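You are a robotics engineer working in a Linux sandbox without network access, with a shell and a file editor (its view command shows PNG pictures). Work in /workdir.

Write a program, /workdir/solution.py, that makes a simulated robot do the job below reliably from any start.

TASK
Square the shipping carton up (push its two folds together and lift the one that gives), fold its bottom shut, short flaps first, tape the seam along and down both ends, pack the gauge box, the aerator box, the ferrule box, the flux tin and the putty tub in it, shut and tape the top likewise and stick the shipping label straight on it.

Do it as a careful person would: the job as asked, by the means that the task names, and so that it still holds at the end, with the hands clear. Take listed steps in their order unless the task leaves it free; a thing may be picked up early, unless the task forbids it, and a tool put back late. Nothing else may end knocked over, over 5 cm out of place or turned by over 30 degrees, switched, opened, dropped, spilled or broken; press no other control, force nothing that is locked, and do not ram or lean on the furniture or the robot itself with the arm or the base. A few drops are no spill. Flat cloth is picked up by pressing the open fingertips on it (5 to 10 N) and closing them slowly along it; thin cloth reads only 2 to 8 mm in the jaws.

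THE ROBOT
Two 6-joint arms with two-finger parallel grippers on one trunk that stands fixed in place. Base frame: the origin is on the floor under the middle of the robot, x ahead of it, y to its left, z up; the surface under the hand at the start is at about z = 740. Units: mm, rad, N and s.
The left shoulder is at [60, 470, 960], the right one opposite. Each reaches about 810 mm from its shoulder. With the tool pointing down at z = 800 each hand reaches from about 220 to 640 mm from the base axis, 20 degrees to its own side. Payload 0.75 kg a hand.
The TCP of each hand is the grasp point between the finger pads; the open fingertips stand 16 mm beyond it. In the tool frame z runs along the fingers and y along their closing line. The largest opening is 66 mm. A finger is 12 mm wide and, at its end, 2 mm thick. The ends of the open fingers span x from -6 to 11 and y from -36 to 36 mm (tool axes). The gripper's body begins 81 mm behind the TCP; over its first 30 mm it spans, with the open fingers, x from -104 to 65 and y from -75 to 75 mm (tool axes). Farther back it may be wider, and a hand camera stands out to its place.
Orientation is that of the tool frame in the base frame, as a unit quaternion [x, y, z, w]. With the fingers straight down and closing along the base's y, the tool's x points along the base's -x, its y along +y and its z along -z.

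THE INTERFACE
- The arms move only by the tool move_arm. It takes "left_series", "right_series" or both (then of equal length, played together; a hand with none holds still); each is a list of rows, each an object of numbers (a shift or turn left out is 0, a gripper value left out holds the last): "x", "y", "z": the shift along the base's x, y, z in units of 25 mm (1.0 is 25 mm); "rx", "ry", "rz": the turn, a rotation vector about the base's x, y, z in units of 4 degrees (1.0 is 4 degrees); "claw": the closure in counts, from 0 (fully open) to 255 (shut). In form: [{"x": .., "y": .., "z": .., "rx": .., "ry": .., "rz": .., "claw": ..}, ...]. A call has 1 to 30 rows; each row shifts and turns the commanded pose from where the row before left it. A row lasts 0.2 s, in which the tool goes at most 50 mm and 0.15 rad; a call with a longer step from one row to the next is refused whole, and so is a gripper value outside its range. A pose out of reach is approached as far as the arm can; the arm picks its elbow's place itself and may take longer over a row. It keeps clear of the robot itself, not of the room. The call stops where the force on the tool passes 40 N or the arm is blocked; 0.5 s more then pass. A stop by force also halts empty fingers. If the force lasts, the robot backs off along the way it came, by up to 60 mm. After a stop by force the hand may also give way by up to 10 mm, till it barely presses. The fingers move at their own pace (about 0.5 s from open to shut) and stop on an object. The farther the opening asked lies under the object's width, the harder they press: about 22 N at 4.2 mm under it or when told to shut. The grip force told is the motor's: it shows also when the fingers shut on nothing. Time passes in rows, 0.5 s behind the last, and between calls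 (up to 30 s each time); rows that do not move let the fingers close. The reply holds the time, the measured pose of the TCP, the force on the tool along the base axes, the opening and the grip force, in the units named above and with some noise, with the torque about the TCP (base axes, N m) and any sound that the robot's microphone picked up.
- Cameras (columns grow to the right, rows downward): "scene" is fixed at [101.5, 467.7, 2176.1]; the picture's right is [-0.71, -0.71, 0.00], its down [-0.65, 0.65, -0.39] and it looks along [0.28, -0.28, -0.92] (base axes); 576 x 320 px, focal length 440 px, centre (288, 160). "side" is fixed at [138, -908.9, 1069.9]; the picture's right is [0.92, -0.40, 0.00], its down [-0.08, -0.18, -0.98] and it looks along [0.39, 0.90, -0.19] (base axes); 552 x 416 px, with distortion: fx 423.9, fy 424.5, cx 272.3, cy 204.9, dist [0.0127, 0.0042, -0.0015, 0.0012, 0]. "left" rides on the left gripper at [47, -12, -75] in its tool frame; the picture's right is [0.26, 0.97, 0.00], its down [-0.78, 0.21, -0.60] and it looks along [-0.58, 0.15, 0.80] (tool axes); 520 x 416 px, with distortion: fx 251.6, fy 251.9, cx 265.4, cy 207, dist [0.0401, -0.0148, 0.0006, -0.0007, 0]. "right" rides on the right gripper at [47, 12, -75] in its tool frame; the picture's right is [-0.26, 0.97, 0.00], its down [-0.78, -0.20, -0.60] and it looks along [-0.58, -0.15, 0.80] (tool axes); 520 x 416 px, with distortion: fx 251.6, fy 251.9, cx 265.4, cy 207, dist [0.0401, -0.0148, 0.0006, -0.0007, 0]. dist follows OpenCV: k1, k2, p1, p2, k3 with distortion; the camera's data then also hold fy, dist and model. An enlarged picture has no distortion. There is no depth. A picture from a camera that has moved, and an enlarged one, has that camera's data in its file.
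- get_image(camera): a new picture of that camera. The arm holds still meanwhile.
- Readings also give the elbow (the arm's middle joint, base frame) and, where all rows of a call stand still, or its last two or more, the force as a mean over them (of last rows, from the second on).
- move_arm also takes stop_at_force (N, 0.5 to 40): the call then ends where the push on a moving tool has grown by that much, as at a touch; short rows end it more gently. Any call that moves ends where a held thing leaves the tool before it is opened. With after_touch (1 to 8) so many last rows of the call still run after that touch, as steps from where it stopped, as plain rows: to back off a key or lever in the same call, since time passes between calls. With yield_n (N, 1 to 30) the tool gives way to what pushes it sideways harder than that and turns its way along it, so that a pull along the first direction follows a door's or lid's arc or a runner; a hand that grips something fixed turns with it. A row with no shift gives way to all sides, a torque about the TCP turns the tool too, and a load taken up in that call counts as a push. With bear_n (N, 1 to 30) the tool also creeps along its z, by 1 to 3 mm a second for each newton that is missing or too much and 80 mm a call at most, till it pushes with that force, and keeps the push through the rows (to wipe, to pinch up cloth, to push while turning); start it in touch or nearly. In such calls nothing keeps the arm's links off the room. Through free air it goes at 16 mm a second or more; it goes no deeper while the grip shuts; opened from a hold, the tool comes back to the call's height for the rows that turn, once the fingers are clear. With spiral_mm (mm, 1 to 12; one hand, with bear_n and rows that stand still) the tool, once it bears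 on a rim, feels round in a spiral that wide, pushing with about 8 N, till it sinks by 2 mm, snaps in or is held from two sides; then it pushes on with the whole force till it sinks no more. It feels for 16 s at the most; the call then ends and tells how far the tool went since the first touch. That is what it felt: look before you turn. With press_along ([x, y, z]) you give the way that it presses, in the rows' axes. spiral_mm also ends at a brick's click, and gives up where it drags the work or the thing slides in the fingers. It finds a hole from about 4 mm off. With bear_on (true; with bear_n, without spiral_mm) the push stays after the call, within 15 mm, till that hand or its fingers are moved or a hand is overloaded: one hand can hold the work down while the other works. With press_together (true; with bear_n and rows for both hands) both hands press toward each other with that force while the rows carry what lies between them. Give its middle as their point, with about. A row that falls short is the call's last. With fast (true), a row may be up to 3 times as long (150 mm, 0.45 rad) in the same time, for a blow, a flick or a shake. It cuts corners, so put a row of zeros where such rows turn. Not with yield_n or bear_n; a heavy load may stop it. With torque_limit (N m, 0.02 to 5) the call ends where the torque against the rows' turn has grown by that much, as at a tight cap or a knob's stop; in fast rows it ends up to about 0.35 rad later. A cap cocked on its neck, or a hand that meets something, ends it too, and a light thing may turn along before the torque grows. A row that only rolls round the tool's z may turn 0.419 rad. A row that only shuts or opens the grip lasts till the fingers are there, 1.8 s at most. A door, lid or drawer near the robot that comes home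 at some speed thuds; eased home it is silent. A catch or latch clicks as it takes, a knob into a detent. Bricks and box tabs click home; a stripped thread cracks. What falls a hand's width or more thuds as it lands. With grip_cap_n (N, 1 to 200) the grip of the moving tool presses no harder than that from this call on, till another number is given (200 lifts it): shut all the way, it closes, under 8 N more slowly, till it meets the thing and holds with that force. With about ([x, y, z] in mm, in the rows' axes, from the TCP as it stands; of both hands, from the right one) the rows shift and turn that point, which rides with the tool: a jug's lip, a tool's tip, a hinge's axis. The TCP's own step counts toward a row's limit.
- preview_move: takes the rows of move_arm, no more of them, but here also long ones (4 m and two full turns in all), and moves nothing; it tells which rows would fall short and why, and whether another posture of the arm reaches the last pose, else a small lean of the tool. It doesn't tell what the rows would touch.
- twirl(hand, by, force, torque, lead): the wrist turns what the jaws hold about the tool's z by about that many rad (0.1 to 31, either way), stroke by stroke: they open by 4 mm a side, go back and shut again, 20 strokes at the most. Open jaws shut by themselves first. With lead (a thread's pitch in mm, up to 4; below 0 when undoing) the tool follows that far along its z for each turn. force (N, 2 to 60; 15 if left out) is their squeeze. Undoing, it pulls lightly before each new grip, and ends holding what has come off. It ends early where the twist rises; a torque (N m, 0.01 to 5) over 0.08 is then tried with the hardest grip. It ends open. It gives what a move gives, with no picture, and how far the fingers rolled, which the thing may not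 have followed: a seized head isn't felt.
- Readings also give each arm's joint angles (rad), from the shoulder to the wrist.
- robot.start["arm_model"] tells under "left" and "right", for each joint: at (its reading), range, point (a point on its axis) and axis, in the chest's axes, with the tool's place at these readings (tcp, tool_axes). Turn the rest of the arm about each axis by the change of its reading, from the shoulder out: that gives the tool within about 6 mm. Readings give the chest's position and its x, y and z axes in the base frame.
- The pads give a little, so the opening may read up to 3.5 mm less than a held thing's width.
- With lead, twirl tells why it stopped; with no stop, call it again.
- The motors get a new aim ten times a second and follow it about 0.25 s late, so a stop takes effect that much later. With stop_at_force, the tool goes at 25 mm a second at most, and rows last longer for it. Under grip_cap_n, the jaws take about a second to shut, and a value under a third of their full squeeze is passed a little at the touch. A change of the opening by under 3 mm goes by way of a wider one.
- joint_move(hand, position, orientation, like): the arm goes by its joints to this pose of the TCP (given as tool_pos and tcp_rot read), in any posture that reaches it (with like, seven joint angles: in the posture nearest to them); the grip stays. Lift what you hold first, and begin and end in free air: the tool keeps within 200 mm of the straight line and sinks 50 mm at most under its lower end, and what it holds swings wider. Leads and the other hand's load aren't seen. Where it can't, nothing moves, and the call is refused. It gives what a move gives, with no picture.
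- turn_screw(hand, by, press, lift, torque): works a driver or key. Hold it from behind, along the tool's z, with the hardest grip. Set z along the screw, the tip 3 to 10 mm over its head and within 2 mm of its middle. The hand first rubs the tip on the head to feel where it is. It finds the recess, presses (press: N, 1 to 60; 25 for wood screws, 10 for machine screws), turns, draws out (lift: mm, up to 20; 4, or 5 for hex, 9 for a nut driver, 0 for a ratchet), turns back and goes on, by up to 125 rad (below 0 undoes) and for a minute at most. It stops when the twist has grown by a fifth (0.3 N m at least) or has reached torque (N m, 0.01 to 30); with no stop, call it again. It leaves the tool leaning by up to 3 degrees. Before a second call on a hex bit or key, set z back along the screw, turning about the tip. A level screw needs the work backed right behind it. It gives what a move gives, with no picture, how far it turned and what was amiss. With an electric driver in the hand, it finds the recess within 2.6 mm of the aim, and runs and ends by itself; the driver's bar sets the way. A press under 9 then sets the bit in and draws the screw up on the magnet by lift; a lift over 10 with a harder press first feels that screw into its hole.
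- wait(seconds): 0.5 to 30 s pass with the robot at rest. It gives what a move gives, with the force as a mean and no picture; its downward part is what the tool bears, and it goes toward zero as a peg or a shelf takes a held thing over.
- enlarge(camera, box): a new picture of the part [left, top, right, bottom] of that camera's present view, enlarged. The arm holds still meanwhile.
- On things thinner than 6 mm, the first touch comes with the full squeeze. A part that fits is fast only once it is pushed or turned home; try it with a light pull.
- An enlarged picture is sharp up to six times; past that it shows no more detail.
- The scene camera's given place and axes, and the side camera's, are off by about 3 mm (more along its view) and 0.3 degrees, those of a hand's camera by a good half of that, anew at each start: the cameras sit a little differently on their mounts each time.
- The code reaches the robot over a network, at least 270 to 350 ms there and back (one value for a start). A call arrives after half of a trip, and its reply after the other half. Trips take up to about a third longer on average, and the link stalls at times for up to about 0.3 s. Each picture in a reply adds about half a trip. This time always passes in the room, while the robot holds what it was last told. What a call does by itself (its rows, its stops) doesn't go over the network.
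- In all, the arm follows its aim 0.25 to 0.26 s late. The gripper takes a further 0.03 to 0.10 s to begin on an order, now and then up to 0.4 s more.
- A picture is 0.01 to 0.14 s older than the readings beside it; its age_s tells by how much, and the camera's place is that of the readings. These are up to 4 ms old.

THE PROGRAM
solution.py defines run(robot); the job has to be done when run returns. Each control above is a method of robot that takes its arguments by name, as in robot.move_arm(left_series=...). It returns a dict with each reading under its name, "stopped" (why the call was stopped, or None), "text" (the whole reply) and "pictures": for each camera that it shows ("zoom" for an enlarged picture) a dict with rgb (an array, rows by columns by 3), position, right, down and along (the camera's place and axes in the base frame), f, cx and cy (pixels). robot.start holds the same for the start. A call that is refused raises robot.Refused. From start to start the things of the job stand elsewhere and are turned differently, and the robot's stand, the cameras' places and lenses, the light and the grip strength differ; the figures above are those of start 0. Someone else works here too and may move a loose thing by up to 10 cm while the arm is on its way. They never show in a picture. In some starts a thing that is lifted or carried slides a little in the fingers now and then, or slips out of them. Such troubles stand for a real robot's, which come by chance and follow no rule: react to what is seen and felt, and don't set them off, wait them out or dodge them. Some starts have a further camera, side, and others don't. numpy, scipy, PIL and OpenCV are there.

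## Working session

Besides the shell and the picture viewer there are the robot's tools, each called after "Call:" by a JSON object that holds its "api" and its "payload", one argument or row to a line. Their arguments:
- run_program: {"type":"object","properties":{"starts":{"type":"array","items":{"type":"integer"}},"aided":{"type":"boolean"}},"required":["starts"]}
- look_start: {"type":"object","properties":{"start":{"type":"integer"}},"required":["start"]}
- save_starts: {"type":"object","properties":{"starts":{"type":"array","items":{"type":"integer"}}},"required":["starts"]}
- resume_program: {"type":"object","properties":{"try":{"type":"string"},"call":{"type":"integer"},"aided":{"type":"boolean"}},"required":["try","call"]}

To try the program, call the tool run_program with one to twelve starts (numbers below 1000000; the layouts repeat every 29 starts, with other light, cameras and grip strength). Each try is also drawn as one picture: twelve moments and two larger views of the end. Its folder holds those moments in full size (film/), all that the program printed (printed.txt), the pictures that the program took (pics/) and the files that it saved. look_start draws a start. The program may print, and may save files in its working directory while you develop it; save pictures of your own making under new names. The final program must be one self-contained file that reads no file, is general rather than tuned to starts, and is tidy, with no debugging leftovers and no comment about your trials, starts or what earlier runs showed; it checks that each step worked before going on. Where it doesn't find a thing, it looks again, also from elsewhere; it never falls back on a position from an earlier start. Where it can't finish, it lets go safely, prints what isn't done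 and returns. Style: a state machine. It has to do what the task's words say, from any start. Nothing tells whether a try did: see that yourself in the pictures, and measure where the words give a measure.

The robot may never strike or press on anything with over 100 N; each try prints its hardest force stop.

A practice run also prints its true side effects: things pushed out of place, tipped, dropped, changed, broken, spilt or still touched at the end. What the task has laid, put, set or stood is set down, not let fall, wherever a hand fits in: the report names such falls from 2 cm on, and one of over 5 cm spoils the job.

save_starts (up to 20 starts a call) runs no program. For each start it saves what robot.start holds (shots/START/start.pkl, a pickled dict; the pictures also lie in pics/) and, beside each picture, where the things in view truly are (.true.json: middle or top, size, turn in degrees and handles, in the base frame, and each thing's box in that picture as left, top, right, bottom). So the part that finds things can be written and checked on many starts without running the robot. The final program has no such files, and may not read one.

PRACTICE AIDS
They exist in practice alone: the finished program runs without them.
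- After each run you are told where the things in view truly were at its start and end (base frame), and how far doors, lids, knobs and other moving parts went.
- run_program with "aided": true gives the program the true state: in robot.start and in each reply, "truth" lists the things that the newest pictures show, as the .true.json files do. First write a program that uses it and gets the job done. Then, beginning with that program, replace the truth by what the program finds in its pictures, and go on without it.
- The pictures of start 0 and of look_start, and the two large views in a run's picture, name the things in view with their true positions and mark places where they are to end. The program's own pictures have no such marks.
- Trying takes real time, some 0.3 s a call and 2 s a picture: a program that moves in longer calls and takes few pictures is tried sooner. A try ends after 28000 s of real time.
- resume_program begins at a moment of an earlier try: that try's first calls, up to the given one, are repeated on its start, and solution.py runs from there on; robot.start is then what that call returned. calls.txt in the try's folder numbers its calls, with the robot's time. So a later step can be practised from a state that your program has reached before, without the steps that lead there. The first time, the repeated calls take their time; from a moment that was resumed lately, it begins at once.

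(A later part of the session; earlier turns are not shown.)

```bash
cd /workdir && cp -r fin fin_071 && cat fin/h_square.py
```

```text
# ---------------------------------------------------------------- squaring the carton up

STANDING_PLACE = Frame(vec(380, -30, TABLE), -90)
FOLDING_PLACE = Frame(vec(405, -95, TABLE), -28)


def pinch(h, centre, axes, skew, bend, along, slant, roll, back=0, gap=None):
    """The fingers on a short bottom flap, which they bend outward; axes: along the carton, to its top, across it."""
    a, t, w = axes.T
    b, out = a * cos(skew) + w * sin(skew), (w * cos(skew) - a * sin(skew)) * SIGN[h]
    hinge = centre - SIGN[h] * LONG / 2 * a + BOARD / 2 * out + along * b - SHORT_WALL / 2 * t
    R = aim((t * cos(bend[1]) - out * sin(bend[1])) * cos(slant) - b * sin(slant), x=-b * roll)
    return Pose(hinge + 62 * (out * sin(bend[0]) - t * cos(bend[0])) - back * R[:, 2], R, ZERO, gap)


class Squaring:
    """Opens the flat carton between the hands, bends its corners till it stays square and stands it bottom up."""

    AJAR, OVERBEND = 20, 135   # the angle that it rests at once opened, and the one that it is then bent to

    def __init__(self, rig, eye):
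        self.rig, self.eye, self.carton = rig, eye, eye.things['carton']
        self.slant = 58    # of fingers on the table whose corners are level with the crease of the flat carton's fold
        self.post = None   # the left hand's pose when it is braced on the table
        self.tried = []    # places that the flat carton has been taken to

    def flat(self):
        return self.carton.x[3] < 7

    def stop(self, at, dip, j=0, out=0, up=0, push=ZERO):
        """The shut left hand against the fold that stays down."""
        return touch(at.at(-LONG / 2 - 2 - out, j, 2 + up), aim(at.u * cos(dip) - Z * sin(dip), x=at.v), (2.5, 0, 16), push, 0)

    def fork(self, at, dip, j=0, out=0, up=0, push=ZERO, opened=0):
        """The upper corners of the open right fingertips at the fold that gives; at a flat one, the tips stand on the table."""
        corner = at.at(LONG / 2 + SHORT * cos(opened) + out, j, up + max(12 * cos(dip), BOARD + SHORT * sin(opened)))
        return touch(corner, aim(-at.u * cos(dip) - Z * sin(dip), x=at.u), (-6, 0, 16), push, OPEN)

    def lifting(self, at, opened, force=1.0, **more):
        """The fork on the fold's arc: slanted at first, then steep, so that it pushes toward the other fold."""
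        diagonal = unit(at.u * (LONG + SHORT * cos(opened)) + Z * SHORT * sin(opened))
        return self.fork(at, np.interp(opened, (25, 50), (self.slant, 72)), opened=opened,
                         push=-force * np.interp(opened, (14, 50), (13, 6)) * diagonal, **more)

    def cradle(self, at, opened, roll, force=1.0, back=0):
        """The right fingertips on both sides of the raised fold. Once it is square they press down, so that the table holds the carton."""
        dip = np.interp(opened, (90, 140), (45, 62))
        gap = np.interp(opened, (30, 45, 60, 75, 86, 100, 135), (20, 25, 33, 42, 50, 57, 60))
        way, across = at.u * cos(dip) + Z * sin(dip), Z * cos(dip) - at.u * sin(dip)
        upper = at.at(LONG / 2 + SHORT * cos(opened) - 25, 0, 2 * BOARD + SHORT * sin(opened))
        along, down = (np.interp(opened, (25, 60, 88, 92, 102, 135), k) for k in ((11, 8, 7, 6, 3, 0), (2, 4, 7, 20, 16, 10)))
        return touch(upper - gap / 2 * across + back * way, aim(-way, x=roll * at.v), (2.5, 0, 16),
                     -force * (along * at.u + down * Z), np.interp(opened, (10, 20), (44, OPEN)) if back else gap)

    def clamps(self, h, at, goal):
        """Ways for a hand to get at its fold and to go with it."""
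        hand = self.stop if h == LEFT else functools.partial(self.fork, opened=0 if self.flat() else self.carton.x[3] - 3)
        for dip, j in itertools.product((75, 62, 50, 86), (0, -45, 45, -90)):
            yield [hand(at, dip, j, 6, 90), hand(at, dip, j, 9, 12), hand(at, dip, j, 9),
                   *(hand(k, dip, j, 0, 2 * (h == LEFT), 4.5 * SIGN[h] * k.u - 0.5 * Z)
                     for k in (at, Frame(at.toward(goal, 0.3).origin, at.yaw), goal)),
                   hand(goal, dip, j, 10, 3), hand(goal, dip, j, 10, 90)]

    def lane(self):
        """The room that the left hand needs beside the flat carton."""
        return self.carton.frame().box((-LONG / 2 - 20, 0, 20), (70, 70, 60))

    def arc(self, first, last):
        return np.linspace(first, last, 2 + int(abs(last - first) / 11))

    def stops(self, at):
        return [self.stop(at, 50, out=out, up=up) for out, up in ((45, 200), (10, 90), (10, 15))]

    def lifts(self, at):
        return [self.fork(at, 74, out=10, up=up) for up in (90, 20, 0)] + [self.lifting(at, a) for a in self.arc(0, 76)]

    def cradles(self, at, opened, roll):
        ready = self.cradle(at, opened, roll, 0, 45)
        return [shifted(ready, 50 * Z), ready] + [self.cradle(at, a, roll) for a in self.arc(opened, self.OVERBEND)]

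    def suits(self, at, spare=2):
        """Whether there is room at a place to open the carton, and the hands can do all that it takes."""
        mark = lambda h, plan: self.rig.rate(h, plan, ('carton', 'table'))[0]
        rim = at.origin + np.array([[i, j, 8] for i in range(-125, 301, 25) for j in (-137, -68, 0, 68, 137)]) @ rot(Z, at.yaw).T
        return (min(distance(rim, box).min() for box in self.rig.obstacles(('carton', 'table', 'trunk'))) > spare
                and mark(LEFT, [*self.stops(at), self.stop(at, 50, out=10)]) > spare / 200 - 0.03
                and mark(RIGHT, self.lifts(at)) > spare / 200 - 0.03
                and max(mark(RIGHT, self.cradles(at, self.AJAR, roll)) for roll in (1, -1)) > spare / 200 - 0.03)

    def site(self):
        """The nearest to the best place for opening the carton and standing it up that has room for it."""
        now = self.carton.frame()
        sites = [Frame(vec(x, y, TABLE), yaw) for x in range(495, 400, -15) for y in range(-70, 111, 30)
                 for yaw in (-90, -97, -83, -104, -76)]

        def cost(at):
            return (abs(at.origin[0] - 480) + 0.3 * abs(at.origin[1] + 40) + 3 * abs(at.yaw + 90)
                    + (-25 * (1 + len(self.tried)) if at is now else 40 * sum(at.apart(other) < 1 for other in self.tried)))

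        def good(at):
            nearby = (Frame(at.origin + 5 * k * X, at.yaw + 3 * k) for k in (-1, 1))
            return self.suits(now, 4) if at is now else self.suits(at, 10) and all(map(self.suits, nearby))

        for fits in (good, self.suits):
            for at in sorted([now] + sites, key=cost):
                if fits(at) and self.tipping(at, 92)[0] > 0:
                    return at
        if self.suits(now, -4):
            return now
        raise Trouble('there is no room to open the carton')

    def land(self, poses):
        """Stands fingertips on the table, and takes the height that they meet it at for that of the poses."""
        self.rig.move({h: pose._replace(push=-5 * Z) for h, pose in poses.items()}, step=7, still=1)
        for h in poses:
            self.rig.nudge(h, -np.clip(self.rig.arm[h].miss()[2], -8, 8) * Z)
        self.rig.move({h: pose._replace(push=1.5 * Z) for h, pose in poses.items()})

    def slide(self, goal):
        """Takes the flat carton to a place between the two hands."""
        rig, at, plans = self.rig, self.carton.frame(), {}
        self.tried.append(goal)
        for h in SIDES:
            ways = list(self.clamps(h, at, goal))
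            plans[h] = ways[rig.enter(h, *ways, but=('carton', 'table'), bias=0.004)]
        part = lambda i, k: {h: plan[i:k] for h, plan in plans.items()}
        self.eye.confirm()
        rig.move(part(1, 2), step=20)
        rig.settle(*SIDES)
        self.land({h: plan[2] for h, plan in plans.items() if h == LEFT or self.flat()})
        rig.move(part(3, 4), step=6, still=1)
        rig.move(part(4, 6), step=12, turn=3, still=1)
        self.carton.x[:3] = *goal.origin[:2], goal.yaw
        self.eye.enter_up('carton')
        rig.move(part(6, 8), step=15)

    def brace(self, at, ready):
        """Brings the right hand to a pose and stands the left firmly on the table, just outside its fold."""
        rig = self.rig
        rig.enter(LEFT, [*self.stops(at)[1:], self.stops(at)[0]])
        self.eye.confirm()
        rig.move({LEFT: self.stops(at)[-1], RIGHT: ready}, step=20)
        rig.settle(*SIDES)
        for force in (14, 10, 7):
            self.post = self.stop(at, 50, out=9, push=-force * Z)
            if rig.go(LEFT, self.post._replace(push=self.post.push / 2), self.post, step=7, still=1, must=force == 7):
                return

    def against(self, at):
        """Where the carton lies once it is up against the left fingertips."""
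        left = self.rig.arm[LEFT].pose()
        return Frame(at.at(at.of(left.p + left.R @ TIP)[0] + LONG / 2 - 3, 0), at.yaw)

    def press(self, *poses, share=0.38, **pace):
        """Moves the right hand; the braced left one pushes back with a share of that force."""
        posts = [self.post._replace(push=self.post.push - share * level(pose.push, 0)) for pose in poses]
        return self.rig.move({RIGHT: list(poses), LEFT: posts}, **pace)

    def shove(self, at):
        """Pushes the flat carton up against the left hand."""
        for force in (5, 8, 11):
            self.press(self.fork(self.against(at), 74, up=1.5, push=-force * at.u), step=5, still=2)
            if self.span() < LONG + SHORT + 2:
                return

    def expect(self, at, opened):
        self.carton.become(lying_carton, (*at.origin[:2], at.yaw, opened), (20, 20, 5, 12), others=(85, 55, 25, 2))
        self.eye.enter_up('carton')

    def span(self):
        """How far apart the fingertips at the two folds are."""
        left, right = (self.rig.arm[h].pose() for h in SIDES)
        return norm(right.p + right.R @ vec(-6, 0, 16) - left.p - left.R @ TIP)

    def catch(self, home):
        """Lifts the fold under pressure. Only a push right on the crease opens the carton: tells whether this one did."""
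        closer = np.clip(self.span(), LONG + SHORT - 7, LONG + SHORT) - 9
        pressing = lambda force, up: self.fork(home, self.slant, up=up, push=-force * home.u)
        self.press(self.fork(home, 74, out=6), self.fork(home, self.slant, out=5, push=-2 * Z), step=6, turn=5, still=1)
        self.press(pressing(6, 0), step=4, still=1, must=False)
        self.press(pressing(6, 8), pressing(7, 14), pressing(8, 25), step=2.5, must=False)
        self.press(pressing(14, 25), step=5, still=2, must=False)
        if self.span() < closer:   # the corners were too high, and have slipped over the fold
            back, change = [pressing(0, 38), self.fork(home, 74, out=12, up=28)], 4
        else:
            self.press(self.lifting(home, 20), self.lifting(home, 35), step=8, still=2, must=False)
            if self.span() < closer:
                return True
            back, change = [pressing(6, 60), pressing(4, 25), pressing(2, 4)], -6
        self.press(*back, self.fork(home, 74, out=10, up=3), self.fork(home, 74, out=10), step=8)
        self.slant = self.slant + change if 44 < self.slant + change < 68 else 59
        return False

    def open(self):
        """Pushes the folds together and lifts the one that gives."""
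        rig, at = self.rig, self.carton.frame()
        plan = self.lifts(at)
        rig.enter(RIGHT, plan)
        self.brace(at, plan[1])
        self.land({RIGHT: plan[2]})
        for _ in range(4):
            self.shove(at)
            if self.catch(self.against(at)):
                break
        else:
            raise Trouble('the carton does not open')
        home = self.against(at)
        self.press(*(self.lifting(home, a) for a in self.arc(44, 76)), step=10, must=False)
        rig.wait(10)
        self.expect(home, self.AJAR)
        rig.move({RIGHT: [self.lifting(home, a, 0) for a in self.arc(65, 22)], LEFT: self.stop(at, 50, out=9, push=-4 * Z)}, step=12)
        rig.move({RIGHT: [self.lifting(home, 22, 0, out=30, up=up) for up in (10, 90)], LEFT: self.stops(at)[:0:-1]}, step=25)

    def bend(self):
        """Pushes the opened carton far past square, since its creases give a third of that back."""
        rig, at, seen = self.rig, self.carton.frame(), self.carton.x[3]
        opened = min(seen, self.AJAR) if seen < 28 else seen
        roll = (1, -1)[rig.enter(RIGHT, *(self.cradles(at, opened, roll) for roll in (1, -1)), but=('carton',))]
        cradle = lambda a, *more: self.cradle(home, a, roll, *more)
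        behind = lambda: -rig.arm[RIGHT].miss() @ at.u

        def let_back(first, last):
            rig.nudge(RIGHT, max(0, -8 - rig.arm[RIGHT].miss()[2]) * Z)
            rig.go(RIGHT, *(cradle(a, 0) for a in self.arc(first, last)), cradle(last - 5, 0, 45),
                   shifted(cradle(last - 5, 0, 45), 40 * Z), step=15)

        self.brace(at, self.cradle(at, opened, roll, 0, 45))
        rig.go(RIGHT, self.cradle(at, opened, roll, 0, -2), step=8, still=1)
        rig.grip({RIGHT: self.cradle(at, opened, roll).gap})
        self.expect(at, 87)
        trim = rig.arm[RIGHT].trim
        for first, last in ((opened, max(opened, 50)), (max(opened, 60), 82), *[(88, 88)] * 4):
            home = self.against(at)
            self.press(*map(cradle, self.arc(first, last)), share=0.7, step=8, still=1)
            if first == 88:
                if behind() < 5:
                    break
                rig.nudge(RIGHT, -0.7 * behind() * at.u)
        if behind() > 16:
            rig.arm[RIGHT].trim = trim
            let_back(70, 28)
            raise Trouble('the carton does not open')
        self.press(cradle(92), share=0.7, step=8, must=False)
        away = [self.stop(at, 50, out=28, up=20), self.stop(at, 50, out=45, up=60), self.stops(at)[0]]
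        rig.move({RIGHT: [cradle(97), cradle(102)], LEFT: away}, step=14, must=False)
        rig.arm[RIGHT].trim = trim
        if rig.arm[RIGHT].miss()[2] > 14:
            raise Trouble('the carton has slipped from under the fingers')
        rig.go(RIGHT, *map(cradle, self.arc(108, self.OVERBEND)), step=10, still=1)
        rig.wait(12)
        let_back(self.OVERBEND - 8, 85)

    def turned(self, h, start, k, hold, lift=15, **more):
        """A hand's pose when the carton is at k on its way from lying to standing."""
        at, opened = start
        skew = opened + (90 - opened) * k
        axes = rot(Z, wrap(STANDING_PLACE.yaw - at.yaw) * k) @ rot(at.u, -90 * k) @ rot(Z, at.yaw)
        height = lift + (FLAP + LONG_WALL / 2) * sin(90 * k) + (BOARD + SHORT / 2 * sin(skew)) * cos(90 * k)
        centre = at.at(SHORT / 2 * cos(opened), 0) * (1 - k) + STANDING_PLACE.origin * k + height * Z
        return pinch(h, centre, axes, skew, more.pop('bend', [15 + 5 * k * SIGN[h]] * 2), 25, *hold, **more)

    def tipping(self, at, opened):
        """The mark of the best way to stand the carton up, where it lies or after shifting it, and each hand's poses for that."""
        def plan(h, via, hold):
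            first = lambda back: self.turned(h, (at, opened), 0, hold, lift=0, bend=(0, 12), back=back, gap=56)
            return ([first(70), first(45), first(0), self.turned(h, (at, opened), 0, hold, lift=0, bend=(6, 12), gap=0),
                     self.turned(h, (at, opened), 0, hold)]
                    + [self.turned(h, (via, opened), k, hold) for k in (0, 0.15, 0.3, 0.5, 0.7, 0.85, 1)]
                    + [self.turned(h, (via, opened), 1, hold, lift=-2)])

        best = -9, None
        for via in (at, Frame(at.origin, -90), Frame(vec(455, -40, TABLE), -90)):
            holds = list(itertools.product((5, 15, 10, 0, 20, 25, 30, 40), (1, -1)))
            found = self.rig.pair({h: [plan(h, via, hold) for hold in holds] for h in SIDES}, ('carton',))
            best = max(best, found, key=lambda entry: entry[0])
            if best[0] > 0.08:
                break
        return best

    def stand(self):
        """Takes the lying carton by its short bottom flaps, tips it up and sets it down."""
        rig, plans = self.rig, self.tipping(self.carton.frame(), self.carton.x[3])[1]
        part = lambda i, k: {h: plans[h][i:k] for h in SIDES}
        for h in SIDES:
            rig.enter(h, plans[h], but=('carton',))
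        self.eye.confirm()
        rig.move(part(1, 2), step=20)
        rig.settle(*SIDES)
        rig.move(part(2, 3), step=10, still=1)
        rig.move(part(3, 4), step=3, still=3)
        if not all(rig.holds(h, BOARD) for h in SIDES):
            raise Trouble('the fingers missed a flap')
        for h in SIDES:
            rig.arm[h].weight = 0.7
        rig.see_through(part(4, -1), step=15, turn=5)
        self.carton.become(standing_carton(RIM_ON_FLAPS), (*STANDING_PLACE.origin[:2], STANDING_PLACE.yaw, 88, -5, -5, 0, 0),
                           (20, 20, 6, 8, 6, 6, 3, 3))
        self.release(part(-1, None))

    def release(self, poses):
        rig = self.rig
        for h in SIDES:
            rig.arm[h].weight = 0.0
        rig.move(poses, step=5, still=1)
        rig.grip(dict.fromkeys(SIDES, 45))
        self.eye.enter_up('carton')
        rig.move({h: shifted(rig.arm[h].goal, -55 * rig.arm[h].goal.R[:, 2])._replace(gap=None) for h in SIDES},
                 step=15, must=False)

    def place(self):
        """Takes the standing carton by its short flaps to the place for folding, and squares it on the way."""
        rig, (at, skew), holds = self.rig, (self.carton.frame(), self.carton.x[3]), {}

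        def pose(h, k, hold, lift=0, bend=1.0, skewed=None, **more):
            frame, lean_out = at.toward(FOLDING_PLACE, k), hold[0] * (0.7 + 0.3 * k)
            return pinch(h, frame.at(0, 0, FLAP + LONG_WALL / 2 + lift), np.column_stack([frame.u, -Z, frame.v]),
                         skew + (90 - skew) * k if skewed is None else skewed, (lean_out * bend, lean_out), 0, *hold[1:], **more)

        def plan(h, hold):
            return [pose(h, 0, hold, bend=0.3, back=back, gap=OPEN) for back in (75, 45, 0)] + [pose(h, k, hold, 12) for k in (0, 0.5, 1)]

        for h in SIDES:
            options = list(itertools.product((15, 5, 22), (-10, -20, 0), (1, -1)))
            holds[h] = options[rig.enter(h, *(plan(h, hold) for hold in options), but=('carton',), bias=0.002)]
        part = lambda i, k: {h: plan(h, holds[h])[i:k] for h in SIDES}
        self.eye.confirm()
        rig.move(part(1, 2), step=20)
        rig.settle(*SIDES)
        rig.move(part(2, 3), step=10)
        rig.grip(dict.fromkeys(SIDES, 0))
        if not all(rig.holds(h, BOARD) for h in SIDES):
            raise Trouble('the fingers missed a flap')
        for h in SIDES:
            rig.arm[h].weight = 0.3
        rig.see_through(part(3, 6), step=12, turn=4)
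        rig.settle(*SIDES, rounds=1)
        self.carton.x[:4] = *FOLDING_PLACE.origin[:2], FOLDING_PLACE.yaw, 88
        self.release({h: pose(h, 1, holds[h], -2) for h in SIDES})
```

```bash
cd /workdir && cat sm.sh lg.sh; ./sm.sh 071_start225 'slide|square|SPAN|catch|MARK sq' 200; ./sm.sh 071_start206 'slide|square|SPAN|catch|MARK sq' 200
```

```text
#!/bin/bash
# sm.sh run : states, results and troubles
for f in /workdir/runs/$1*/log.txt; do echo; echo "#### $f"; awk '/^== /{n=$2} /^## (TROUBLE|RESULT|ROLL|[a-z_]+ >)/{print n": "substr($0,4)}' $f | grep -E "${2:-.}" | sed -E 's/ cpu[0-9m]+//; s/, / /g; s/\.0//g; s/np.int64//g; s/np.float64//g; s/array//g; s/\. / /g; s/ +/ /g' | cut -c1-${3:-190}; done
#!/bin/bash
# lg.sh run from to : log lines of those calls
awk -v a=$2 -v b=$3 '/^== /{n=$2} n>=a && n<=b' /workdir/runs/$1/log.txt | grep -v '^## fit' | sed -E 's/\. / /g; s/\.\]/]/g; s/\[ +/[/g; s/ +/ /g; s/move_arm //; s/ trim\[-?0 -?0 -?0\]//; s/ push\[-?0 -?0 -?0\]//' | { [ -z "$Q" ] && sed -E 's/ q\[.*//' || cat; } | awk '/^== /{printf "\n%s",substr($0,4);next}{printf " |%s",substr($0,1,230)}'; echo

#### /workdir/runs/071_start225/log.txt
133: clear > slide 12:51 [424 93 -87 3] lw=2 [[425 100 742] -87 0]
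148: slide > slide 12:51 [405 80 -83 4] lw=2 [[407 88 742] -83 0]
152: slide > square 12:52 [406 82 -83 4] lw=2 [[407 88 742] -83 0]
169: RESULT catch True 
173: square > square 12:53 [404 101 -83 20] lw=23 [[411 106 742] -83 0]
184: TROUBLE square a move was cut short: stopped in row 14 (right hand): the force on the tool passed its limit at 40 N (the readin lw=34 [[410 118 747] -83 3]
204: TROUBLE square the carton has slipped from under the fingers lw=25 [[409 117 742] -83 0]
227: square > square 12:57 [407 111 -83 87] lw=80 [[422 157 760] -79 9]
239: TROUBLE square the right arm has no good way to do the next move lw=80 [[422 157 760] -79 9]
242: TROUBLE square the right arm has no good way to do the next move lw=80 [[422 157 760] -79 9]
245: TROUBLE square the right arm has no good way to do the next move lw=80 [[422 157 760] -79 9]
248: TROUBLE square the right arm has no good way to do the next move lw=80 [[422 157 760] -79 9]
251: TROUBLE square the right arm has no good way to do the next move lw=80 [[422 157 760] -79 9]
254: TROUBLE square the right arm has no good way to do the next move lw=80 [[422 157 760] -79 9]

#### /workdir/runs/071_start206/log.txt
113: clear > slide 12:52 [459 60 -105 3] lw=2 [[452 60 742] -105 0]
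116: slide > square 12:52 [459 60 -105 3] lw=2 [[452 60 742] -105 0]
136: RESULT catch True 
140: square > square 12:53 [466 87 -105 20] lw=22 [[463 75 742] -104 0]
152: TROUBLE square a move was cut short: stopped in row 14 (left hand): the force on the tool passed its limit at 40 N (the reading lw=31 [[471 89 751] -104 4]
158: square > clear 12:55 [480 104 -103 20] lw=14 [[474 105 764] -104 11]
171: clear > slide 12:56 [481 104 -103 20] lb=-1 lw=4 [[435 103 742] -105 0]
186: slide > slide 12:56 [465 50 -104 9] lb=-1 lw=4 [[440 38 742] -104 0]
190: slide > square 12:57 [448 38 -104 9] lb=-1 lw=4 [[440 38 742] -104 0]
209: TROUBLE square a move was cut short: stopped in row 7 (right hand): the force on the tool passed its limit at 40 N (the reading lw=134 [[452 57 781] -103 19]
213: TROUBLE square the right arm has no good way to do the next move lw=77 [[463 113 742] -104 0]
216: TROUBLE square the right arm has no good way to do the next move lw=77 [[463 113 742] -104 0]
219: TROUBLE square the right arm has no good way to do the next move lw=77 [[463 113 742] -104 0]
222: TROUBLE square the right arm has no good way to do the next move lw=77 [[463 113 742] -104 0]
225: TROUBLE square the right arm has no good way to do the next move lw=77 [[463 113 742] -104 0]
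228: TROUBLE square the right arm has no good way to do the next move lw=77 [[463 113 742] -104 0]
```

```bash
cd /workdir && Q=1 ./lg.sh 071_start225 172 240 | cut -c1-420
```

```text
172 16 rl t368.4 | l p[394 218 740] miss[-6 -7 2] r1 F[1 5 10] push[0 -0 -4] w0.4 q[0.35 0.56 2.17 -1.67 -0.63 -0.9 ] | r p[437 -182 806] miss[0 3 -2] r0 trim[0 0 1] F[0 1 4] w65.9 q[0.41 0.54 1.75 0.83 0.82 -1.79]
173 6 rl t370.7 | l p[387 217 829] miss[1 -5 3] r1 F[-1 1 -5] w0.4 q[0.35 0.29 2.19 -2.03 -0.7 -0.45] | r p[441 -211 894] miss[-0 2 -0] r0 trim[0 0 1] F[1 -0 -6] w65.9 q[0.34 0.36 1.71 0.72 1.03 -1.67] |## square > square cpu0m170 12:53 [404, 101, -83, 20] lw=23 [[411.0, 106.0, 742.0], -83.0, 0]
174 wait t372.1 |## MARK square@174
175 enlarge scene |## spot carton True [409.1 97.4 -83.5 25.7] true [411.0, 106.0, 742.0] -83.0 lw=23 
176 13 r t376.2 | r p[437 -199 884] miss[1 0 0] r0 F[0 1 2] w65.9 q[0.28 0.41 1.79 1.03 1.04 -0.38]
177 1 l t377.3 | l p[394 222 833] miss[-0 0 -2] r0 F[-6 1 2] w0.4 q[0.33 0.29 2.17 -2.05 -0.73 -0.46]
178 enlarge scene
179 4 lr t379.8 | l p[390 229 757] miss[1 -0 -0] r0 F[2 -1 2] w0.4 q[0.32 0.51 2.19 -1.78 -0.67 -0.83] | r p[444 -197 829] miss[1 3 0] r0 F[-6 -2 3] w65.9 q[0.28 0.54 1.79 1.1 0.96 -0.5 ]
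180 2 r t381.1 | r p[447 -193 831] miss[-2 -1 -1] r0 trim[0 2 0] F[-7 -2 2] w65.9 q[0.29 0.54 1.77 1.1 0.96 -0.5 ]
181 7 l t383.4 | l p[387 231 740] miss[5 -4 2] r1 F[-10 8 27] push[0 0 -14] w0.4 q[0.31 0.56 2.19 -1.74 -0.67 -0.9 ]
182 7 r t385.7 | r p[443 -160 798] miss[-2 -2 -1] r0 trim[0 2 0] F[-5 -3 4] w65.9 q[0.36 0.63 1.74 1.17 0.88 -0.53]
183 3 r t387.6 | r p[444 -158 798] miss[-3 -3 -2] r0 trim[0 2 0] F[-7 -3 2] w21.0 q[0.36 0.64 1.74 1.17 0.88 -0.53]
184 18 rl t391.2 | l p[394 230 741] miss[-2 -3 1] r0 F[-0 1 3] push[1 -6 -14] w0.4 q[0.31 0.56 2.17 -1.72 -0.66 -0.9 ] | r p[436 -112 849] miss[-2 15 18] r2 trim[0 2 0] F[5 0 -0] push[-1 9 -3] w37.1 q[0.46 0.56 1.67 1.13 0.9 -0.35] | !! stopped in row 14 (right hand): the force on the tool passed its limit at 40 N (the readings are from after the stop); the commanded pose is now the measured one |## TROUBLE square a 
185 enlarge side |## lw=38 [[409.0, 118.0, 744.0], -83.0, 1]
186 10 lr t394.6 | l p[375 265 853] miss[1 3 1] r0 F[7 -2 -4] w0.4 q[0.21 0.16 2.28 -2.12 -0.81 -0.49] | r p[430 -108 849] miss[5 -4 0] r1 F[1 -1 -2] w37.1 q[0.47 0.56 1.67 1.13 0.9 -0.34]
187 wait t396.0 |## MARK square@187
188 enlarge scene |## spot carton True [406.8 110.9 -83.3 38.8] true [408.0, 118.0, 744.0] -83.0 lw=39 
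189 16 r t401.0 | r p[580 -253 869] miss[7 -7 2] r1 F[8 5 -3] w36.9 q[0.45 0.46 1.7 -0.43 0.38 -0.23]
190 joint_move t402.9 | r p[623 -169 981] miss[-37 -90 -110] r40 F[5 2 -2] w36.9 q[0.42 0.46 1.7 -0.39 -0.34 -0.27]
191 19 r t407.6 | r p[429 -160 931] miss[-0 1 2] r0 F[8 4 -3] w36.9 q[0.37 0.34 1.72 -2.15 -1.03 -0.2 ]
192 3 r t409.3 | r p[428 -161 930] miss[1 2 2] r1 F[5 2 -2] w65.6 q[0.37 0.34 1.72 -2.16 -1.04 -0.2 ]
193 2 l t410.6 | l p[390 232 831] miss[1 3 1] r0 F[-6 2 2] w0.4 q[0.3 0.28 2.2 -2.05 -0.74 -0.49]
194 enlarge scene
195 4 lr t413.0 | l p[386 238 757] miss[3 4 0] r1 F[-1 -0 4] w0.4 q[0.29 0.5 2.21 -1.78 -0.68 -0.85] | r p[437 -157 878] miss[-2 3 -1] r0 F[1 1 3] w65.6 q[0.37 0.45 1.74 -2.09 -0.96 -0.32]
196 2 lr t414.3 | l p[387 241 755] miss[2 0 2] r1 trim[2 3 0] F[-6 0 4] w0.4 q[0.28 0.51 2.21 -1.79 -0.68 -0.85] | r p[435 -155 876] miss[0 0 1] r1 trim[-1 2 -1] F[2 0 2] w65.6 q[0.38 0.45 1.74 -2.08 -0.95 -0.32]
197 7 l t416.7 | l p[387 243 740] miss[2 -2 2] r1 trim[2 3 0] F[-12 4 22] push[0 0 -14] w0.4 q[0.28 0.55 2.2 -1.75 -0.67 -0.93]
198 7 r t419.0 | r p[432 -119 845] miss[-0 -2 -0] r0 trim[-1 2 -1] F[-6 -4 2] w65.6 q[0.46 0.55 1.7 -2.03 -0.87 -0.34]
199 3 r t420.6 | r p[433 -119 845] miss[-1 -3 -1] r0 trim[-1 2 -1] F[-4 -3 2] w22.4 q[0.46 0.55 1.7 -2.03 -0.87 -0.34]
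200 10 rl t423.6 | l p[387 243 740] miss[2 -2 2] r1 trim[2 3 0] F[-11 12 21] push[1 -6 -14] w0.4 q[0.28 0.55 2.2 -1.75 -0.68 -0.92] | r p[404 -63 865] miss[24 -23 3] r3 trim[-1 2 -1] F[0 -0 -4] push[-1 9 -3] w27.7 q[0.58 0.55 1.63 -2.05 -0.87 -0.21]
201 14 rl t427.2 | l p[387 243 740] miss[2 -2 2] r1 trim[2 3 0] F[-10 12 22] push[1 -5 -14] w0.4 q[0.28 0.55 2.2 -1.75 -0.68 -0.93] | r p[394 8 890] miss[25 -16 9] r3 trim[-1 2 -1] F[-6 -7 2] push[-1 7 -6] w46.6 q[0.72 0.61 1.4 -2.18 -0.87 0.07]
202 5 rl t429.2 | l p[387 243 740] miss[2 -2 2] r1 trim[2 3 0] F[-9 11 21] push[1 -5 -14] w0.4 q[0.28 0.55 2.2 -1.75 -0.68 -0.93] | r p[392 23 887] miss[24 -15 12] r3 trim[-1 2 -1] F[-7 -6 1] push[-1 7 -7] w50.9 q[0.74 0.64 1.35 -2.2 -0.86 0.11]
203 4 rl t430.8 | l p[387 243 740] miss[2 -2 2] r1 trim[2 3 0] F[-9 10 23] push[0 -4 -14] w0.4 q[0.28 0.55 2.2 -1.75 -0.68 -0.93] | r p[388 20 853] miss[27 -0 45] r6 trim[-1 2 -1] F[-8 -7 1] push[-1 6 -20] w50.9 q[0.76 0.7 1.32 -2.28 -0.87 0.17]
204 18 rl t435.4 | l p[387 278 944] miss[-2 -1 -2] r0 trim[2 3 0] F[-0 -0 -5] w0.4 q[0.17 -0.02 2.12 -2.36 -1.03 -0.16] | r p[395 42 854] miss[17 4 40] r5 trim[-1 2 -1] F[-6 -7 2] push[-0 3 -16] w55.4 q[0.8 0.77 1.16 -2.4 -0.92 0.33] |## TROUBLE square the carton has slipped from under the fingers lw=25 [[409.0, 117.0, 742.0], -83.0, 0]
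205 enlarge side |## lw=25 [[409.0, 117.0, 742.0], -83.0, 0]
206 9 lr t438.6 | l p[388 277 947] miss[-1 1 -3] r0 F[0 0 -5] w0.4 q[0.17 -0.03 2.12 -2.37 -1.03 -0.14] | r p[388 -2 960] miss[1 1 4] r1 F[0 1 -4] w55.4 q[0.74 0.53 1.23 -2.45 -1.09 0.41]
207 wait t440.1 |## MARK square@207
208 enlarge scene |## spot carton True [406.7 110.6 -83.1 28.4] true [409.0, 117.0, 742.0] -83.0 lw=25 
209 8 r t443.4 | r p[432 -175 906] miss[-0 -0 1] r0 F[8 4 -2] w55.4 q[0.34 0.37 1.76 -2.14 -1.02 -0.28]
210 3 r t445.1 | r p[431 -175 907] miss[1 -0 1] r0 F[9 4 -3] w65.6 q[0.34 0.37 1.77 -2.13 -1.01 -0.29]
211 5 l t447.0 | l p[389 232 834] miss[2 3 -2] r0 F[2 0 3] w0.4 q[0.31 0.27 2.2 -2.05 -0.74 -0.49]
212 enlarge scene
213 4 lr t449.4 | l p[387 239 757] miss[2 3 -0] r1 F[1 -1 4] w0.4 q[0.29 0.5 2.22 -1.78 -0.68 -0.86] | r p[437 -172 852] miss[1 1 1] r1 F[-1 -1 3] w65.6 q[0.34 0.5 1.77 -2.05 -0.94 -0.42]
214 2 l t450.7 | l p[387 240 757] miss[2 1 0] r1 trim[1 2 -0] F[-3 0 4] w0.4 q[0.29 0.5 2.22 -1.78 -0.67 -0.86]
215 7 l t452.9 | l p[384 242 740] miss[4 -2 2] r1 trim[1 2 -0] F[-9 7 26] push[0 0 -14] w0.4 q[0.28 0.55 2.21 -1.74 -0.67 -0.93]
216 7 r t455.2 | r p[434 -136 820] miss[0 -2 -1] r0 F[-6 -4 2] w65.6 q[0.42 0.59 1.73 -1.99 -0.87 -0.45]
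217 3 r t456.9 | r p[435 -136 821] miss[-0 -2 -1] r1 F[-2 -0 2] w34.5 q[0.42 0.59 1.73 -1.98 -0.87 -0.45] | !! stopped in row 3 (right hand): the held thing left the tool; the commanded pose is now the measured one
218 1 lr t458.0 | l p[385 242 740] miss[3 -2 2] r1 trim[1 2 -0] F[-8 3 16] push[0 0 -14] w0.4 q[0.28 0.55 2.21 -1.73 -0.67 -0.93] | r p[434 -137 819] miss[0 -1 -0] r0 F[-0 0 -2] w19.5 q[0.42 0.59 1.73 -2 -0.87 -0.44]
219 14 rl t462.2 | l p[391 244 740] miss[-3 -4 2] r1 trim[1 2 -0] F[-5 10 15] push[1 -6 -14] w0.4 q[0.28 0.55 2.2 -1.73 -0.65 -0.91] | r p[432 -86 875] miss[-4 -0 -8] r1 F[-0 -12 0] push[-1 9 -3] w31.5 q[0.52 0.53 1.61 -2.08 -0.88 -0.2 ]
220 14 rl t466.5 | l p[393 246 741] miss[-5 -6 1] r1 trim[1 2 -0] F[-4 11 17] push[1 -5 -14] w0.4 q[0.27 0.55 2.2 -1.73 -0.66 -0.91] | r p[409 5 901] miss[9 -12 -3] r1 F[-5 -5 4] push[-1 7 -6] w49.1 q[0.7 0.61 1.37 -2.18 -0.87 0.07]
221 5 rl t467.8 | l p[393 246 741] miss[-5 -6 1] r1 trim[1 2 -0] F[1 1 0] push[1 -5 -14] w0.4 q[0.27 0.55 2.2 -1.73 -0.66 -0.92] | r p[409 10 902] miss[7 2 -3] r2 F[7 6 1] push[-1 7 -7] w46.7 q[0.7 0.62 1.35 -2.18 -0.88 0.08] | !! stopped in row 2 (right hand): the held thing left the tool; the commanded pose is now the measured one
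222 3 lr t470.0 | l p[393 246 741] miss[-5 -6 1] r1 trim[1 2 -0] F[5 5 10] push[1 -5 -14] w0.4 q[0.27 0.55 2.21 -1.71 -0.66 -0.93] | r p[410 17 901] miss[7 -5 -2] r1 F[-1 -8 8] push[-1 7 -7] w51.9 q[0.72 0.63 1.33 -2.21 -0.86 0.13]
223 4 rl t471.8 | l p[393 246 740] miss[-5 -6 2] r1 trim[1 2 -0] F[3 8 8] push[1 -4 -14] w0.4 q[0.27 0.55 2.21 -1.71 -0.66 -0.94] | r p[411 18 901] miss[3 4 -2] r2 F[-8 -19 23] push[-1 6 -20] w52.0 q[0.72 0.64 1.3 -2.26 -0.87 0.16]
224 18 rl t476.4 | l p[385 283 935] miss[-0 -7 7] r1 trim[1 2 -0] F[0 4 -9] w0.4 q[0.16 -0.02 2.15 -2.36 -1.01 -0.17] | r p[406 54 898] miss[6 -5 -4] r1 F[-2 -4 17] push[-0 3 -16] w57.8 q[0.79 0.73 1.12 -2.38 -0.91 0.34]
225 12 r t479.7 | r p[446 87 887] miss[-44 42 -34] r5 F[7 -11 31] push[-0 0 -10] w58.4 q[0.84 1.1 0.38 -2.71 -1.24 0.74]
226 wait t492.5
227 18 r t497.0 | r p[424 -45 999] miss[-2 3 -29] r1 trim[0 0 26] F[1 1 -4] w65.8 q[0.6 0.42 1.34 -2.29 -1.06 0.21] |## square > square cpu1m170 12:57 [407, 111, -83, 87] lw=80 [[422.0, 157.0, 760.0], -79.0, 9]
228 wait t498.4 |## MARK square@228
229 enlarge scene |## spot carton False [406.7 110.6 -83.1 87 ] true [422.0, 157.0, 760.0] -79.0 lw=80 
230 10 l t502.2 | l p[478 273 1097] miss[1 2 -1] r0 F[8 -1 2] w0.4 q[0.29 -0.27 2.21 -1.4 -0.37 -0.56]
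231 joint_move t504.0 | l p[506 413 1070] miss[-26 -138 26] r39 F[5 -3 1] w0.4 q[0.29 -0.27 2.22 -1.43 0.32 -0.55]
232 15 l t507.9 | l p[219 393 984] miss[-1 0 -1] r0 F[4 -1 2] w0.4 q[0.44 -0.62 2.33 -0.04 1.41 -1.13]
233 12 r t511.3 | r p[493 -127 1199] miss[-0 1 -3] r1 F[7 5 2] w65.8 q[0.53 -0.03 1.76 -1.3 -0.33 -0.35]
234 joint_move t513.2 | r p[562 -255 1164] miss[-69 129 32] r40 F[4 3 -1] w65.8 q[0.52 -0.03 1.77 -1.27 0.36 -0.38]
235 15 r t517.1 | r p[210 -405 991] miss[-2 0 -2] r1 F[4 3 3] w65.8 q[0.4 -0.65 2.33 0.07 1.45 -1.16]
236 enlarge scene |## spot carton False [406.7 110.6 -83.1 87 ] true [422.0, 157.0, 760.0] -79.0 lw=80 
237 10 l t521.0 | l p[202 183 942] miss[0 1 2] r0 F[-3 6 -2] w0.4 q[1.12 -0.08 2.02 -0.04 1.19 -0.45]
238 10 r t523.9 | r p[192 -194 947] miss[1 0 2] r0 F[-2 -6 -2] w65.8 q[1.09 -0.11 2.04 0.08 1.22 -0.47]
239 enlarge scene |## spot carton True [422.9 151.1 -80 72.4] true [422.0, 157.0, 760.0] -79.0 lw=80  |## TROUBLE square the right arm has no good way to do the next move lw=80 [[422.0, 157.0, 760.0], -79.0, 9]
240 enlarge side |## lw=80 [[422.0, 157.0, 760.0], -79.0, 9]
```

```bash
cd /workdir && Q=1 ./lg.sh 071_start206 139 160 | cut -c1-420;  Q=1 ./lg.sh 071_start206 186 214 | cut -c1-420; python3 t68.py 071
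```

```text
139 16 rl t300.3 | l p[499 199 741] miss[-9 -11 1] r2 F[5 2 7] push[-0 -0 -4] w0.2 q[0.26 0.85 1.48 -2.2 -0.98 -0.54] | r p[397 -190 808] miss[-3 3 -4] r1 trim[2 1 9] F[-1 -3 6] w66.0 q[0.51 0.35 2.1 0.97 0.5 -1.61]
140 6 rl t302.3 | l p[490 195 828] miss[-0 -6 4] r1 F[-0 1 -4] w0.2 q[0.27 0.66 1.5 -2.27 -1.11 -0.38] | r p[390 -215 901] miss[-3 -0 -7] r0 trim[2 1 9] F[0 -0 -4] w66.0 q[0.45 0.08 2.1 0.7 0.71 -1.32] |## square > square cpu0m166 12:53 [466, 87, -105, 20] lw=22 [[463.0, 75.0, 742.0], -104.0, 0]
141 wait t303.8 |## MARK square@141
142 enlarge scene |## spot carton True [469.4 75.2 -103.9 22.5] true [463.0, 75.0, 742.0] -104.0 lw=22 
143 20 r t309.3 | r p[404 -210 880] miss[-0 0 4] r0 F[1 1 2] w66.0 q[0.35 0.18 2.18 1.23 0.7 -0.35]
144 1 l t310.4 | l p[504 207 831] miss[-1 -4 0] r0 F[-9 2 1] w0.2 q[0.24 0.68 1.45 -2.29 -1.14 -0.38]
145 enlarge scene
146 4 lr t312.8 | l p[498 208 754] miss[1 -4 3] r1 F[-2 1 4] w0.2 q[0.24 0.82 1.48 -2.22 -1.03 -0.52] | r p[402 -212 827] miss[-1 1 3] r1 F[2 1 3] w66.0 q[0.35 0.32 2.21 1.45 0.66 -0.62]
147 2 lr t314.3 | l p[500 205 756] miss[-1 -1 1] r1 trim[1 -3 2] F[-9 2 3] w0.2 q[0.25 0.82 1.48 -2.21 -1.02 -0.52] | r p[400 -212 826] miss[1 2 4] r1 trim[-0 1 2] F[5 1 -2] w66.0 q[0.35 0.32 2.22 1.46 0.66 -0.63]
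148 2 r t315.6 | r p[400 -211 829] miss[2 1 1] r1 trim[0 2 4] F[2 -1 -5] w66.0 q[0.35 0.31 2.22 1.44 0.65 -0.61]
149 7 l t317.9 | l p[498 207 740] miss[0 -4 2] r1 trim[1 -3 2] F[-4 4 19] push[0 0 -14] w0.2 q[0.25 0.85 1.47 -2.22 -1.01 -0.54]
150 7 r t320.2 | r p[408 -174 798] miss[1 -4 -1] r0 trim[0 2 4] F[-4 -3 4] w66.0 q[0.44 0.45 2.14 1.61 0.6 -0.72]
151 3 r t322.1 | r p[409 -173 798] miss[0 -5 -1] r0 trim[0 2 4] F[-5 -2 2] w21.3 q[0.44 0.45 2.13 1.61 0.6 -0.72]
152 18 rl t325.6 | l p[505 208 741] miss[-6 -5 1] r1 trim[1 -3 2] F[-4 3 2] push[-1 -6 -14] w0.2 q[0.24 0.86 1.46 -2.21 -1 -0.54] | r p[421 -129 851] miss[4 13 17] r2 trim[0 2 4] F[3 -1 3] push[2 9 -3] w30.5 q[0.53 0.38 2.01 1.41 0.57 -0.38] | !! stopped in row 14 (left hand): the force on the tool passed its limit at 40 N (the readings are from after the stop); the commanded pose is now the measured one |## TROUBLE 
153 get_image side
154 enlarge side |## lw=30 [[472.0, 89.0, 752.0], -104.0, 5]
155 9 lr t328.9 | l p[502 234 798] miss[-7 11 55] r0 F[-9 2 3] w0.2 q[0.19 0.71 1.52 -2.27 -1.09 -0.5 ] | r p[420 -129 850] miss[1 0 1] r0 F[-1 0 -0] w24.5 q[0.53 0.38 2.02 1.41 0.58 -0.38] | !! stopped in row 7 (right hand): the held thing left the tool; the commanded pose is now the measured one
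156 2 lr t330.3 | l p[497 244 851] miss[-3 2 2] r1 F[10 -3 -4] w0.2 q[0.17 0.59 1.54 -2.3 -1.18 -0.44] | r p[420 -130 850] miss[1 1 1] r0 F[-2 -1 -4] w24.2 q[0.53 0.38 2.02 1.41 0.57 -0.38]
157 wait t331.6 |## MARK square@157
158 enlarge scene |## spot carton True [480.3 104 -102.8 20.2] true [474.0, 105.0, 764.0] -104.0 lw=14  |## square > clear cpu0m166 12:55 [480, 104, -103, 20] lw=14 [[474.0, 105.0, 764.0], -104.0, 11]
159 wait t333.9 |## MARK clear@159
160 enlarge scene |## spot carton True [480.5 104 -102.9 20.3] true [474.0, 105.0, 764.0] -104.0 lw=14 

186 8 lr t385.3 | l p[449 191 827] miss[2 -1 5] r1 trim[0 0 -1] F[-0 0 -4] w0.2 q[0.31 0.56 1.69 0.92 1.03 2.7 ] | r p[393 -248 852] miss[-2 2 -2] r0 trim[1 -1 3] F[1 -1 -4] w65.4 q[0.48 0.21 2.02 0.29 0.78 -1.01] |## slide > slide cpu1m166 12:56 [465, 50, -104, 9] lb=-1 lw=4 [[440.0, 38.0, 742.0], -104.0, 0]
187 wait t386.7 |## MARK slide@187
188 17 l t391.1 | l p[219 398 986] miss[-0 1 -2] r0 F[4 -1 2] w0.2 q[0.41 -0.63 2.33 0.07 1.45 1.98]
189 12 r t394.4 | r p[218 -401 985] miss[-0 1 3] r0 F[3 3 2] w65.4 q[0.42 -0.64 2.34 0.01 1.45 -1.13]
190 enlarge scene |## spot carton True [447.8 38.2 -104.1 9.4] true [440.0, 38.0, 742.0] -104.0 lb=-1 lw=4  |## slide > square cpu1m166 12:57 [448, 38, -104, 9] lb=-1 lw=4 [[440.0, 38.0, 742.0], -104.0, 0]
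191 wait t396.8 |## MARK square@191
192 enlarge scene |## spot carton True [447.8 38.3 -104.2 9.4] true [440.0, 38.0, 742.0] -104.0 lb=-1 lw=4 
193 20 r t402.3 | r p[378 -255 851] miss[1 1 2] r0 F[-0 0 3] w65.4 q[0.23 0.17 2.35 1.35 0.72 -0.62]
194 3 r t404.0 | r p[378 -255 851] miss[1 1 3] r1 F[1 1 3] w43.6 q[0.23 0.17 2.35 1.37 0.72 -0.62]
195 28 l t410.5 | l p[602 328 1047] miss[-0 0 -1] r0 F[-8 2 -1] w0.2 q[0.36 0.1 1.85 -1.27 0.35 0.64]
196 joint_move t412.3 | l p[561 190 1078] miss[41 138 -32] r40 F[-6 2 -0] w0.2 q[0.36 0.11 1.85 -1.27 -0.35 0.64]
197 21 l t417.4 | l p[481 164 830] miss[1 2 2] r0 F[-10 2 1] w0.2 q[0.34 0.65 1.5 -2.25 -1.06 -0.35]
198 enlarge scene
199 4 lr t419.9 | l p[477 166 756] miss[1 1 1] r0 F[-3 0 2] w0.2 q[0.34 0.8 1.52 -2.17 -0.96 -0.49] | r p[376 -258 798] miss[1 3 1] r1 F[1 1 3] w43.6 q[0.23 0.35 2.36 1.58 0.7 -0.92]
200 2 r t421.1 | r p[376 -257 798] miss[0 3 1] r1 trim[1 2 1] F[-2 -0 4] w43.6 q[0.23 0.35 2.36 1.59 0.7 -0.92]
201 7 l t423.5 | l p[475 169 740] miss[3 -3 2] r1 F[-6 4 20] push[0 0 -14] w0.2 q[0.34 0.83 1.52 -2.17 -0.95 -0.52]
202 7 r t425.8 | r p[386 -221 765] miss[-2 -1 1] r0 trim[1 2 1] F[-5 -3 4] w43.6 q[0.33 0.49 2.28 1.78 0.67 -1.04]
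203 3 r t427.5 | r p[388 -223 764] miss[-3 1 2] r1 trim[1 2 1] F[-3 -4 5] w20.3 q[0.33 0.5 2.28 1.78 0.66 -1.04]
204 22 rl t432.8 | l p[491 185 740] miss[-13 -19 2] r2 F[5 13 17] push[-2 -6 -14] w0.2 q[0.3 0.83 1.51 -2.17 -0.93 -0.53] | r p[412 -151 883] miss[-10 -0 -16] r2 trim[1 2 1] F[-7 -17 12] push[2 9 -3] w28.2 q[0.5 0.24 2.09 1.34 0.59 -0.32]
205 16 rl t437.0 | l p[491 185 740] miss[-13 -19 2] r2 F[-0 14 19] push[-1 -5 -14] w0.2 q[0.3 0.83 1.51 -2.17 -0.94 -0.52] | r p[438 -48 933] miss[-12 -11 -34] r4 trim[1 2 1] F[-4 -10 22] push[2 7 -6] w43.8 q[0.68 0.35 1.73 1.03 0.54 0.18]
206 5 rl t438.9 | l p[491 185 740] miss[-13 -19 2] r2 F[-0 15 16] push[-1 -5 -14] w0.2 q[0.29 0.84 1.51 -2.16 -0.95 -0.53] | r p[441 -38 935] miss[-11 -5 -36] r4 trim[1 2 1] F[-13 -21 28] push[2 7 -7] w48.8 q[0.69 0.38 1.68 0.98 0.56 0.24]
207 4 rl t440.1 | l p[491 185 740] miss[-13 -20 2] r2 F[-2 1 1] push[-1 -4 -14] w0.2 q[0.29 0.84 1.51 -2.15 -0.95 -0.54] | r p[442 -36 936] miss[-9 4 -38] r4 trim[1 2 1] F[2 0 4] push[1 6 -20] w51.3 q[0.69 0.38 1.67 0.97 0.56 0.26] | !! stopped in row 2 (right hand): the force on the tool passed its limit at 40 N (the readings are from after the stop); the commanded pose is now the measured one
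208 20 lr t445.0 | l p[489 205 940] miss[-3 -5 2] r1 F[-1 1 -5] w0.2 q[0.26 0.47 1.42 -2.35 -1.3 -0.19] | r p[449 -0 930] miss[-10 -6 -36] r5 F[-4 -6 29] push[1 3 -16] w50.4 q[0.76 0.48 1.49 0.71 0.58 0.53]
209 12 r t447.2 | r p[460 34 920] miss[-1 38 -68] r10 trim[1 2 1] F[8 8 3] push[0 0 -10] w57.4 q[0.81 0.63 1.21 0.45 0.74 0.83] | !! stopped in row 7 (right hand): the force on the tool passed its limit at 40 N (the readings are from after the stop); the commanded pose is now the measured one |## TROUBLE square a move was cut short: stopped in row 7 (right hand): the force on the tool passed its limit at 40 N (the re
210 enlarge side |## lw=134 [[452.0, 57.0, 781.0], -103.0, 19]
211 9 lr t450.7 | l p[501 228 941] miss[2 2 -0] r0 F[2 -0 -2] w0.2 q[0.21 0.47 1.41 -2.37 -1.31 -0.2 ] | r p[438 -11 1024] miss[1 3 1] r1 F[2 2 -4] w53.2 q[0.77 0.39 1.26 0.4 0.93 0.9 ]
212 wait t452.0 |## MARK square@212
213 enlarge scene |## spot carton True [469.5 113 -103.8 77.4] true [463.0, 113.0, 742.0] -104.0 lw=77  |## TROUBLE square the right arm has no good way to do the next move lw=77 [[463.0, 113.0, 742.0], -104.0, 0]
214 enlarge side |## lw=77 [[463.0, 113.0, 742.0], -104.0, 0]
203 176 x3=23 Lrel=-141 Lmiss=9 d=227 z=159 miss -2,-1 F 19,26 | -35 z=153 miss 7,1 F 2,15 | -105 z=113 miss -3,-1 F 11,13 => lw 87 slid -23
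205 167 x3=23 Lrel=-134 Lmiss=3 d=228 z=159 miss -2,-0 F 14,25 | -35 z=152 miss 7,3 F -0,16 | -101 z=112 miss -8,1 F 10,14 => lw 88 slid -14
206 207 x3=9 Lrel=-153 Lmiss=23 d=226 z=196 miss -2,-38 F -0,4 | -37 z=190 miss 8,-36 F 7,29 | -72 z=180 miss -37,-68 F -10,3 => lw 134 slid -19
207 179 x3=22 Lrel=-133 Lmiss=2 d=227 z=159 miss -2,-1 F 19,25 | -34 z=153 miss 6,2 F 1,16 | -105 z=113 miss -4,-0 F 10,13 => lw 86 slid 1
208 194 x3=22 Lrel=-133 Lmiss=2 d=224 z=158 miss 0,0 F 16,24 | -35 z=152 miss 9,3 F 2,15 | -98 z=111 miss -8,1 F 13,11 => lw 90 slid -22
210 176 x3=23 Lrel=-134 Lmiss=3 d=227 z=159 miss -2,-0 F 17,23 | -34 z=153 miss 5,2 F 2,15 | -102 z=111 miss -7,1 F 5,10 => lw 87 slid -6
211 210 x3=25 Lrel=-141 Lmiss=10 d=227 z=159 miss -2,-0 F 17,23 | -34 z=151 miss 5,3 F 0,14 | -104 z=112 miss -4,1 F 10,13 => lw 87 slid 23
212 224 x3=22 Lrel=-133 Lmiss=1 d=228 z=158 miss -3,0 F 18,26 | -38 z=152 miss 9,3 F 1,16 | -104 z=112 miss -6,1 F 10,12 => lw 87 slid -14
213 181 x3=22 Lrel=-136 Lmiss=6 d=231 z=161 miss -6,-2 F 15,23 | -2 z=161 miss -32,-6 F -5,2 | -33 z=155 miss -1,-1 F 3,16 | -65 z=118 miss -49,-6 F -11,-1 | -105 z=113 miss -9,-1 F -8,8 => lw 94 slid -6
217 231 x3=22 Lrel=-139 Lmiss=8 d=228 z=158 miss -1,0 F 20,24 | -33 z=153 miss 4,2 F 1,15 | -106 z=113 miss -2,-0 F 10,13 => lw 87 slid -17
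219 205 x3=22 Lrel=-137 Lmiss=6 d=226 z=158 miss -1,0 F 17,24 | -31 z=154 miss 3,1 F 6,17 | -106 z=111 miss -2,1 F 14,11 => lw 86 slid -14
225 203 x3=39 Lrel=-134 Lmiss=2 d=222 z=113 miss 3,45 F 6,1 | -21 z=114 miss -2,40 F 6,2 => lw 25 slid -6
225 223 x3=28 Lrel=-136 Lmiss=5 d=229 z=161 miss -4,-2 F 18,23 | -36 z=158 miss 6,-4 F 4,17 | -64 z=147 miss -47,-34 F 12,31 => lw 80 slid -44
```

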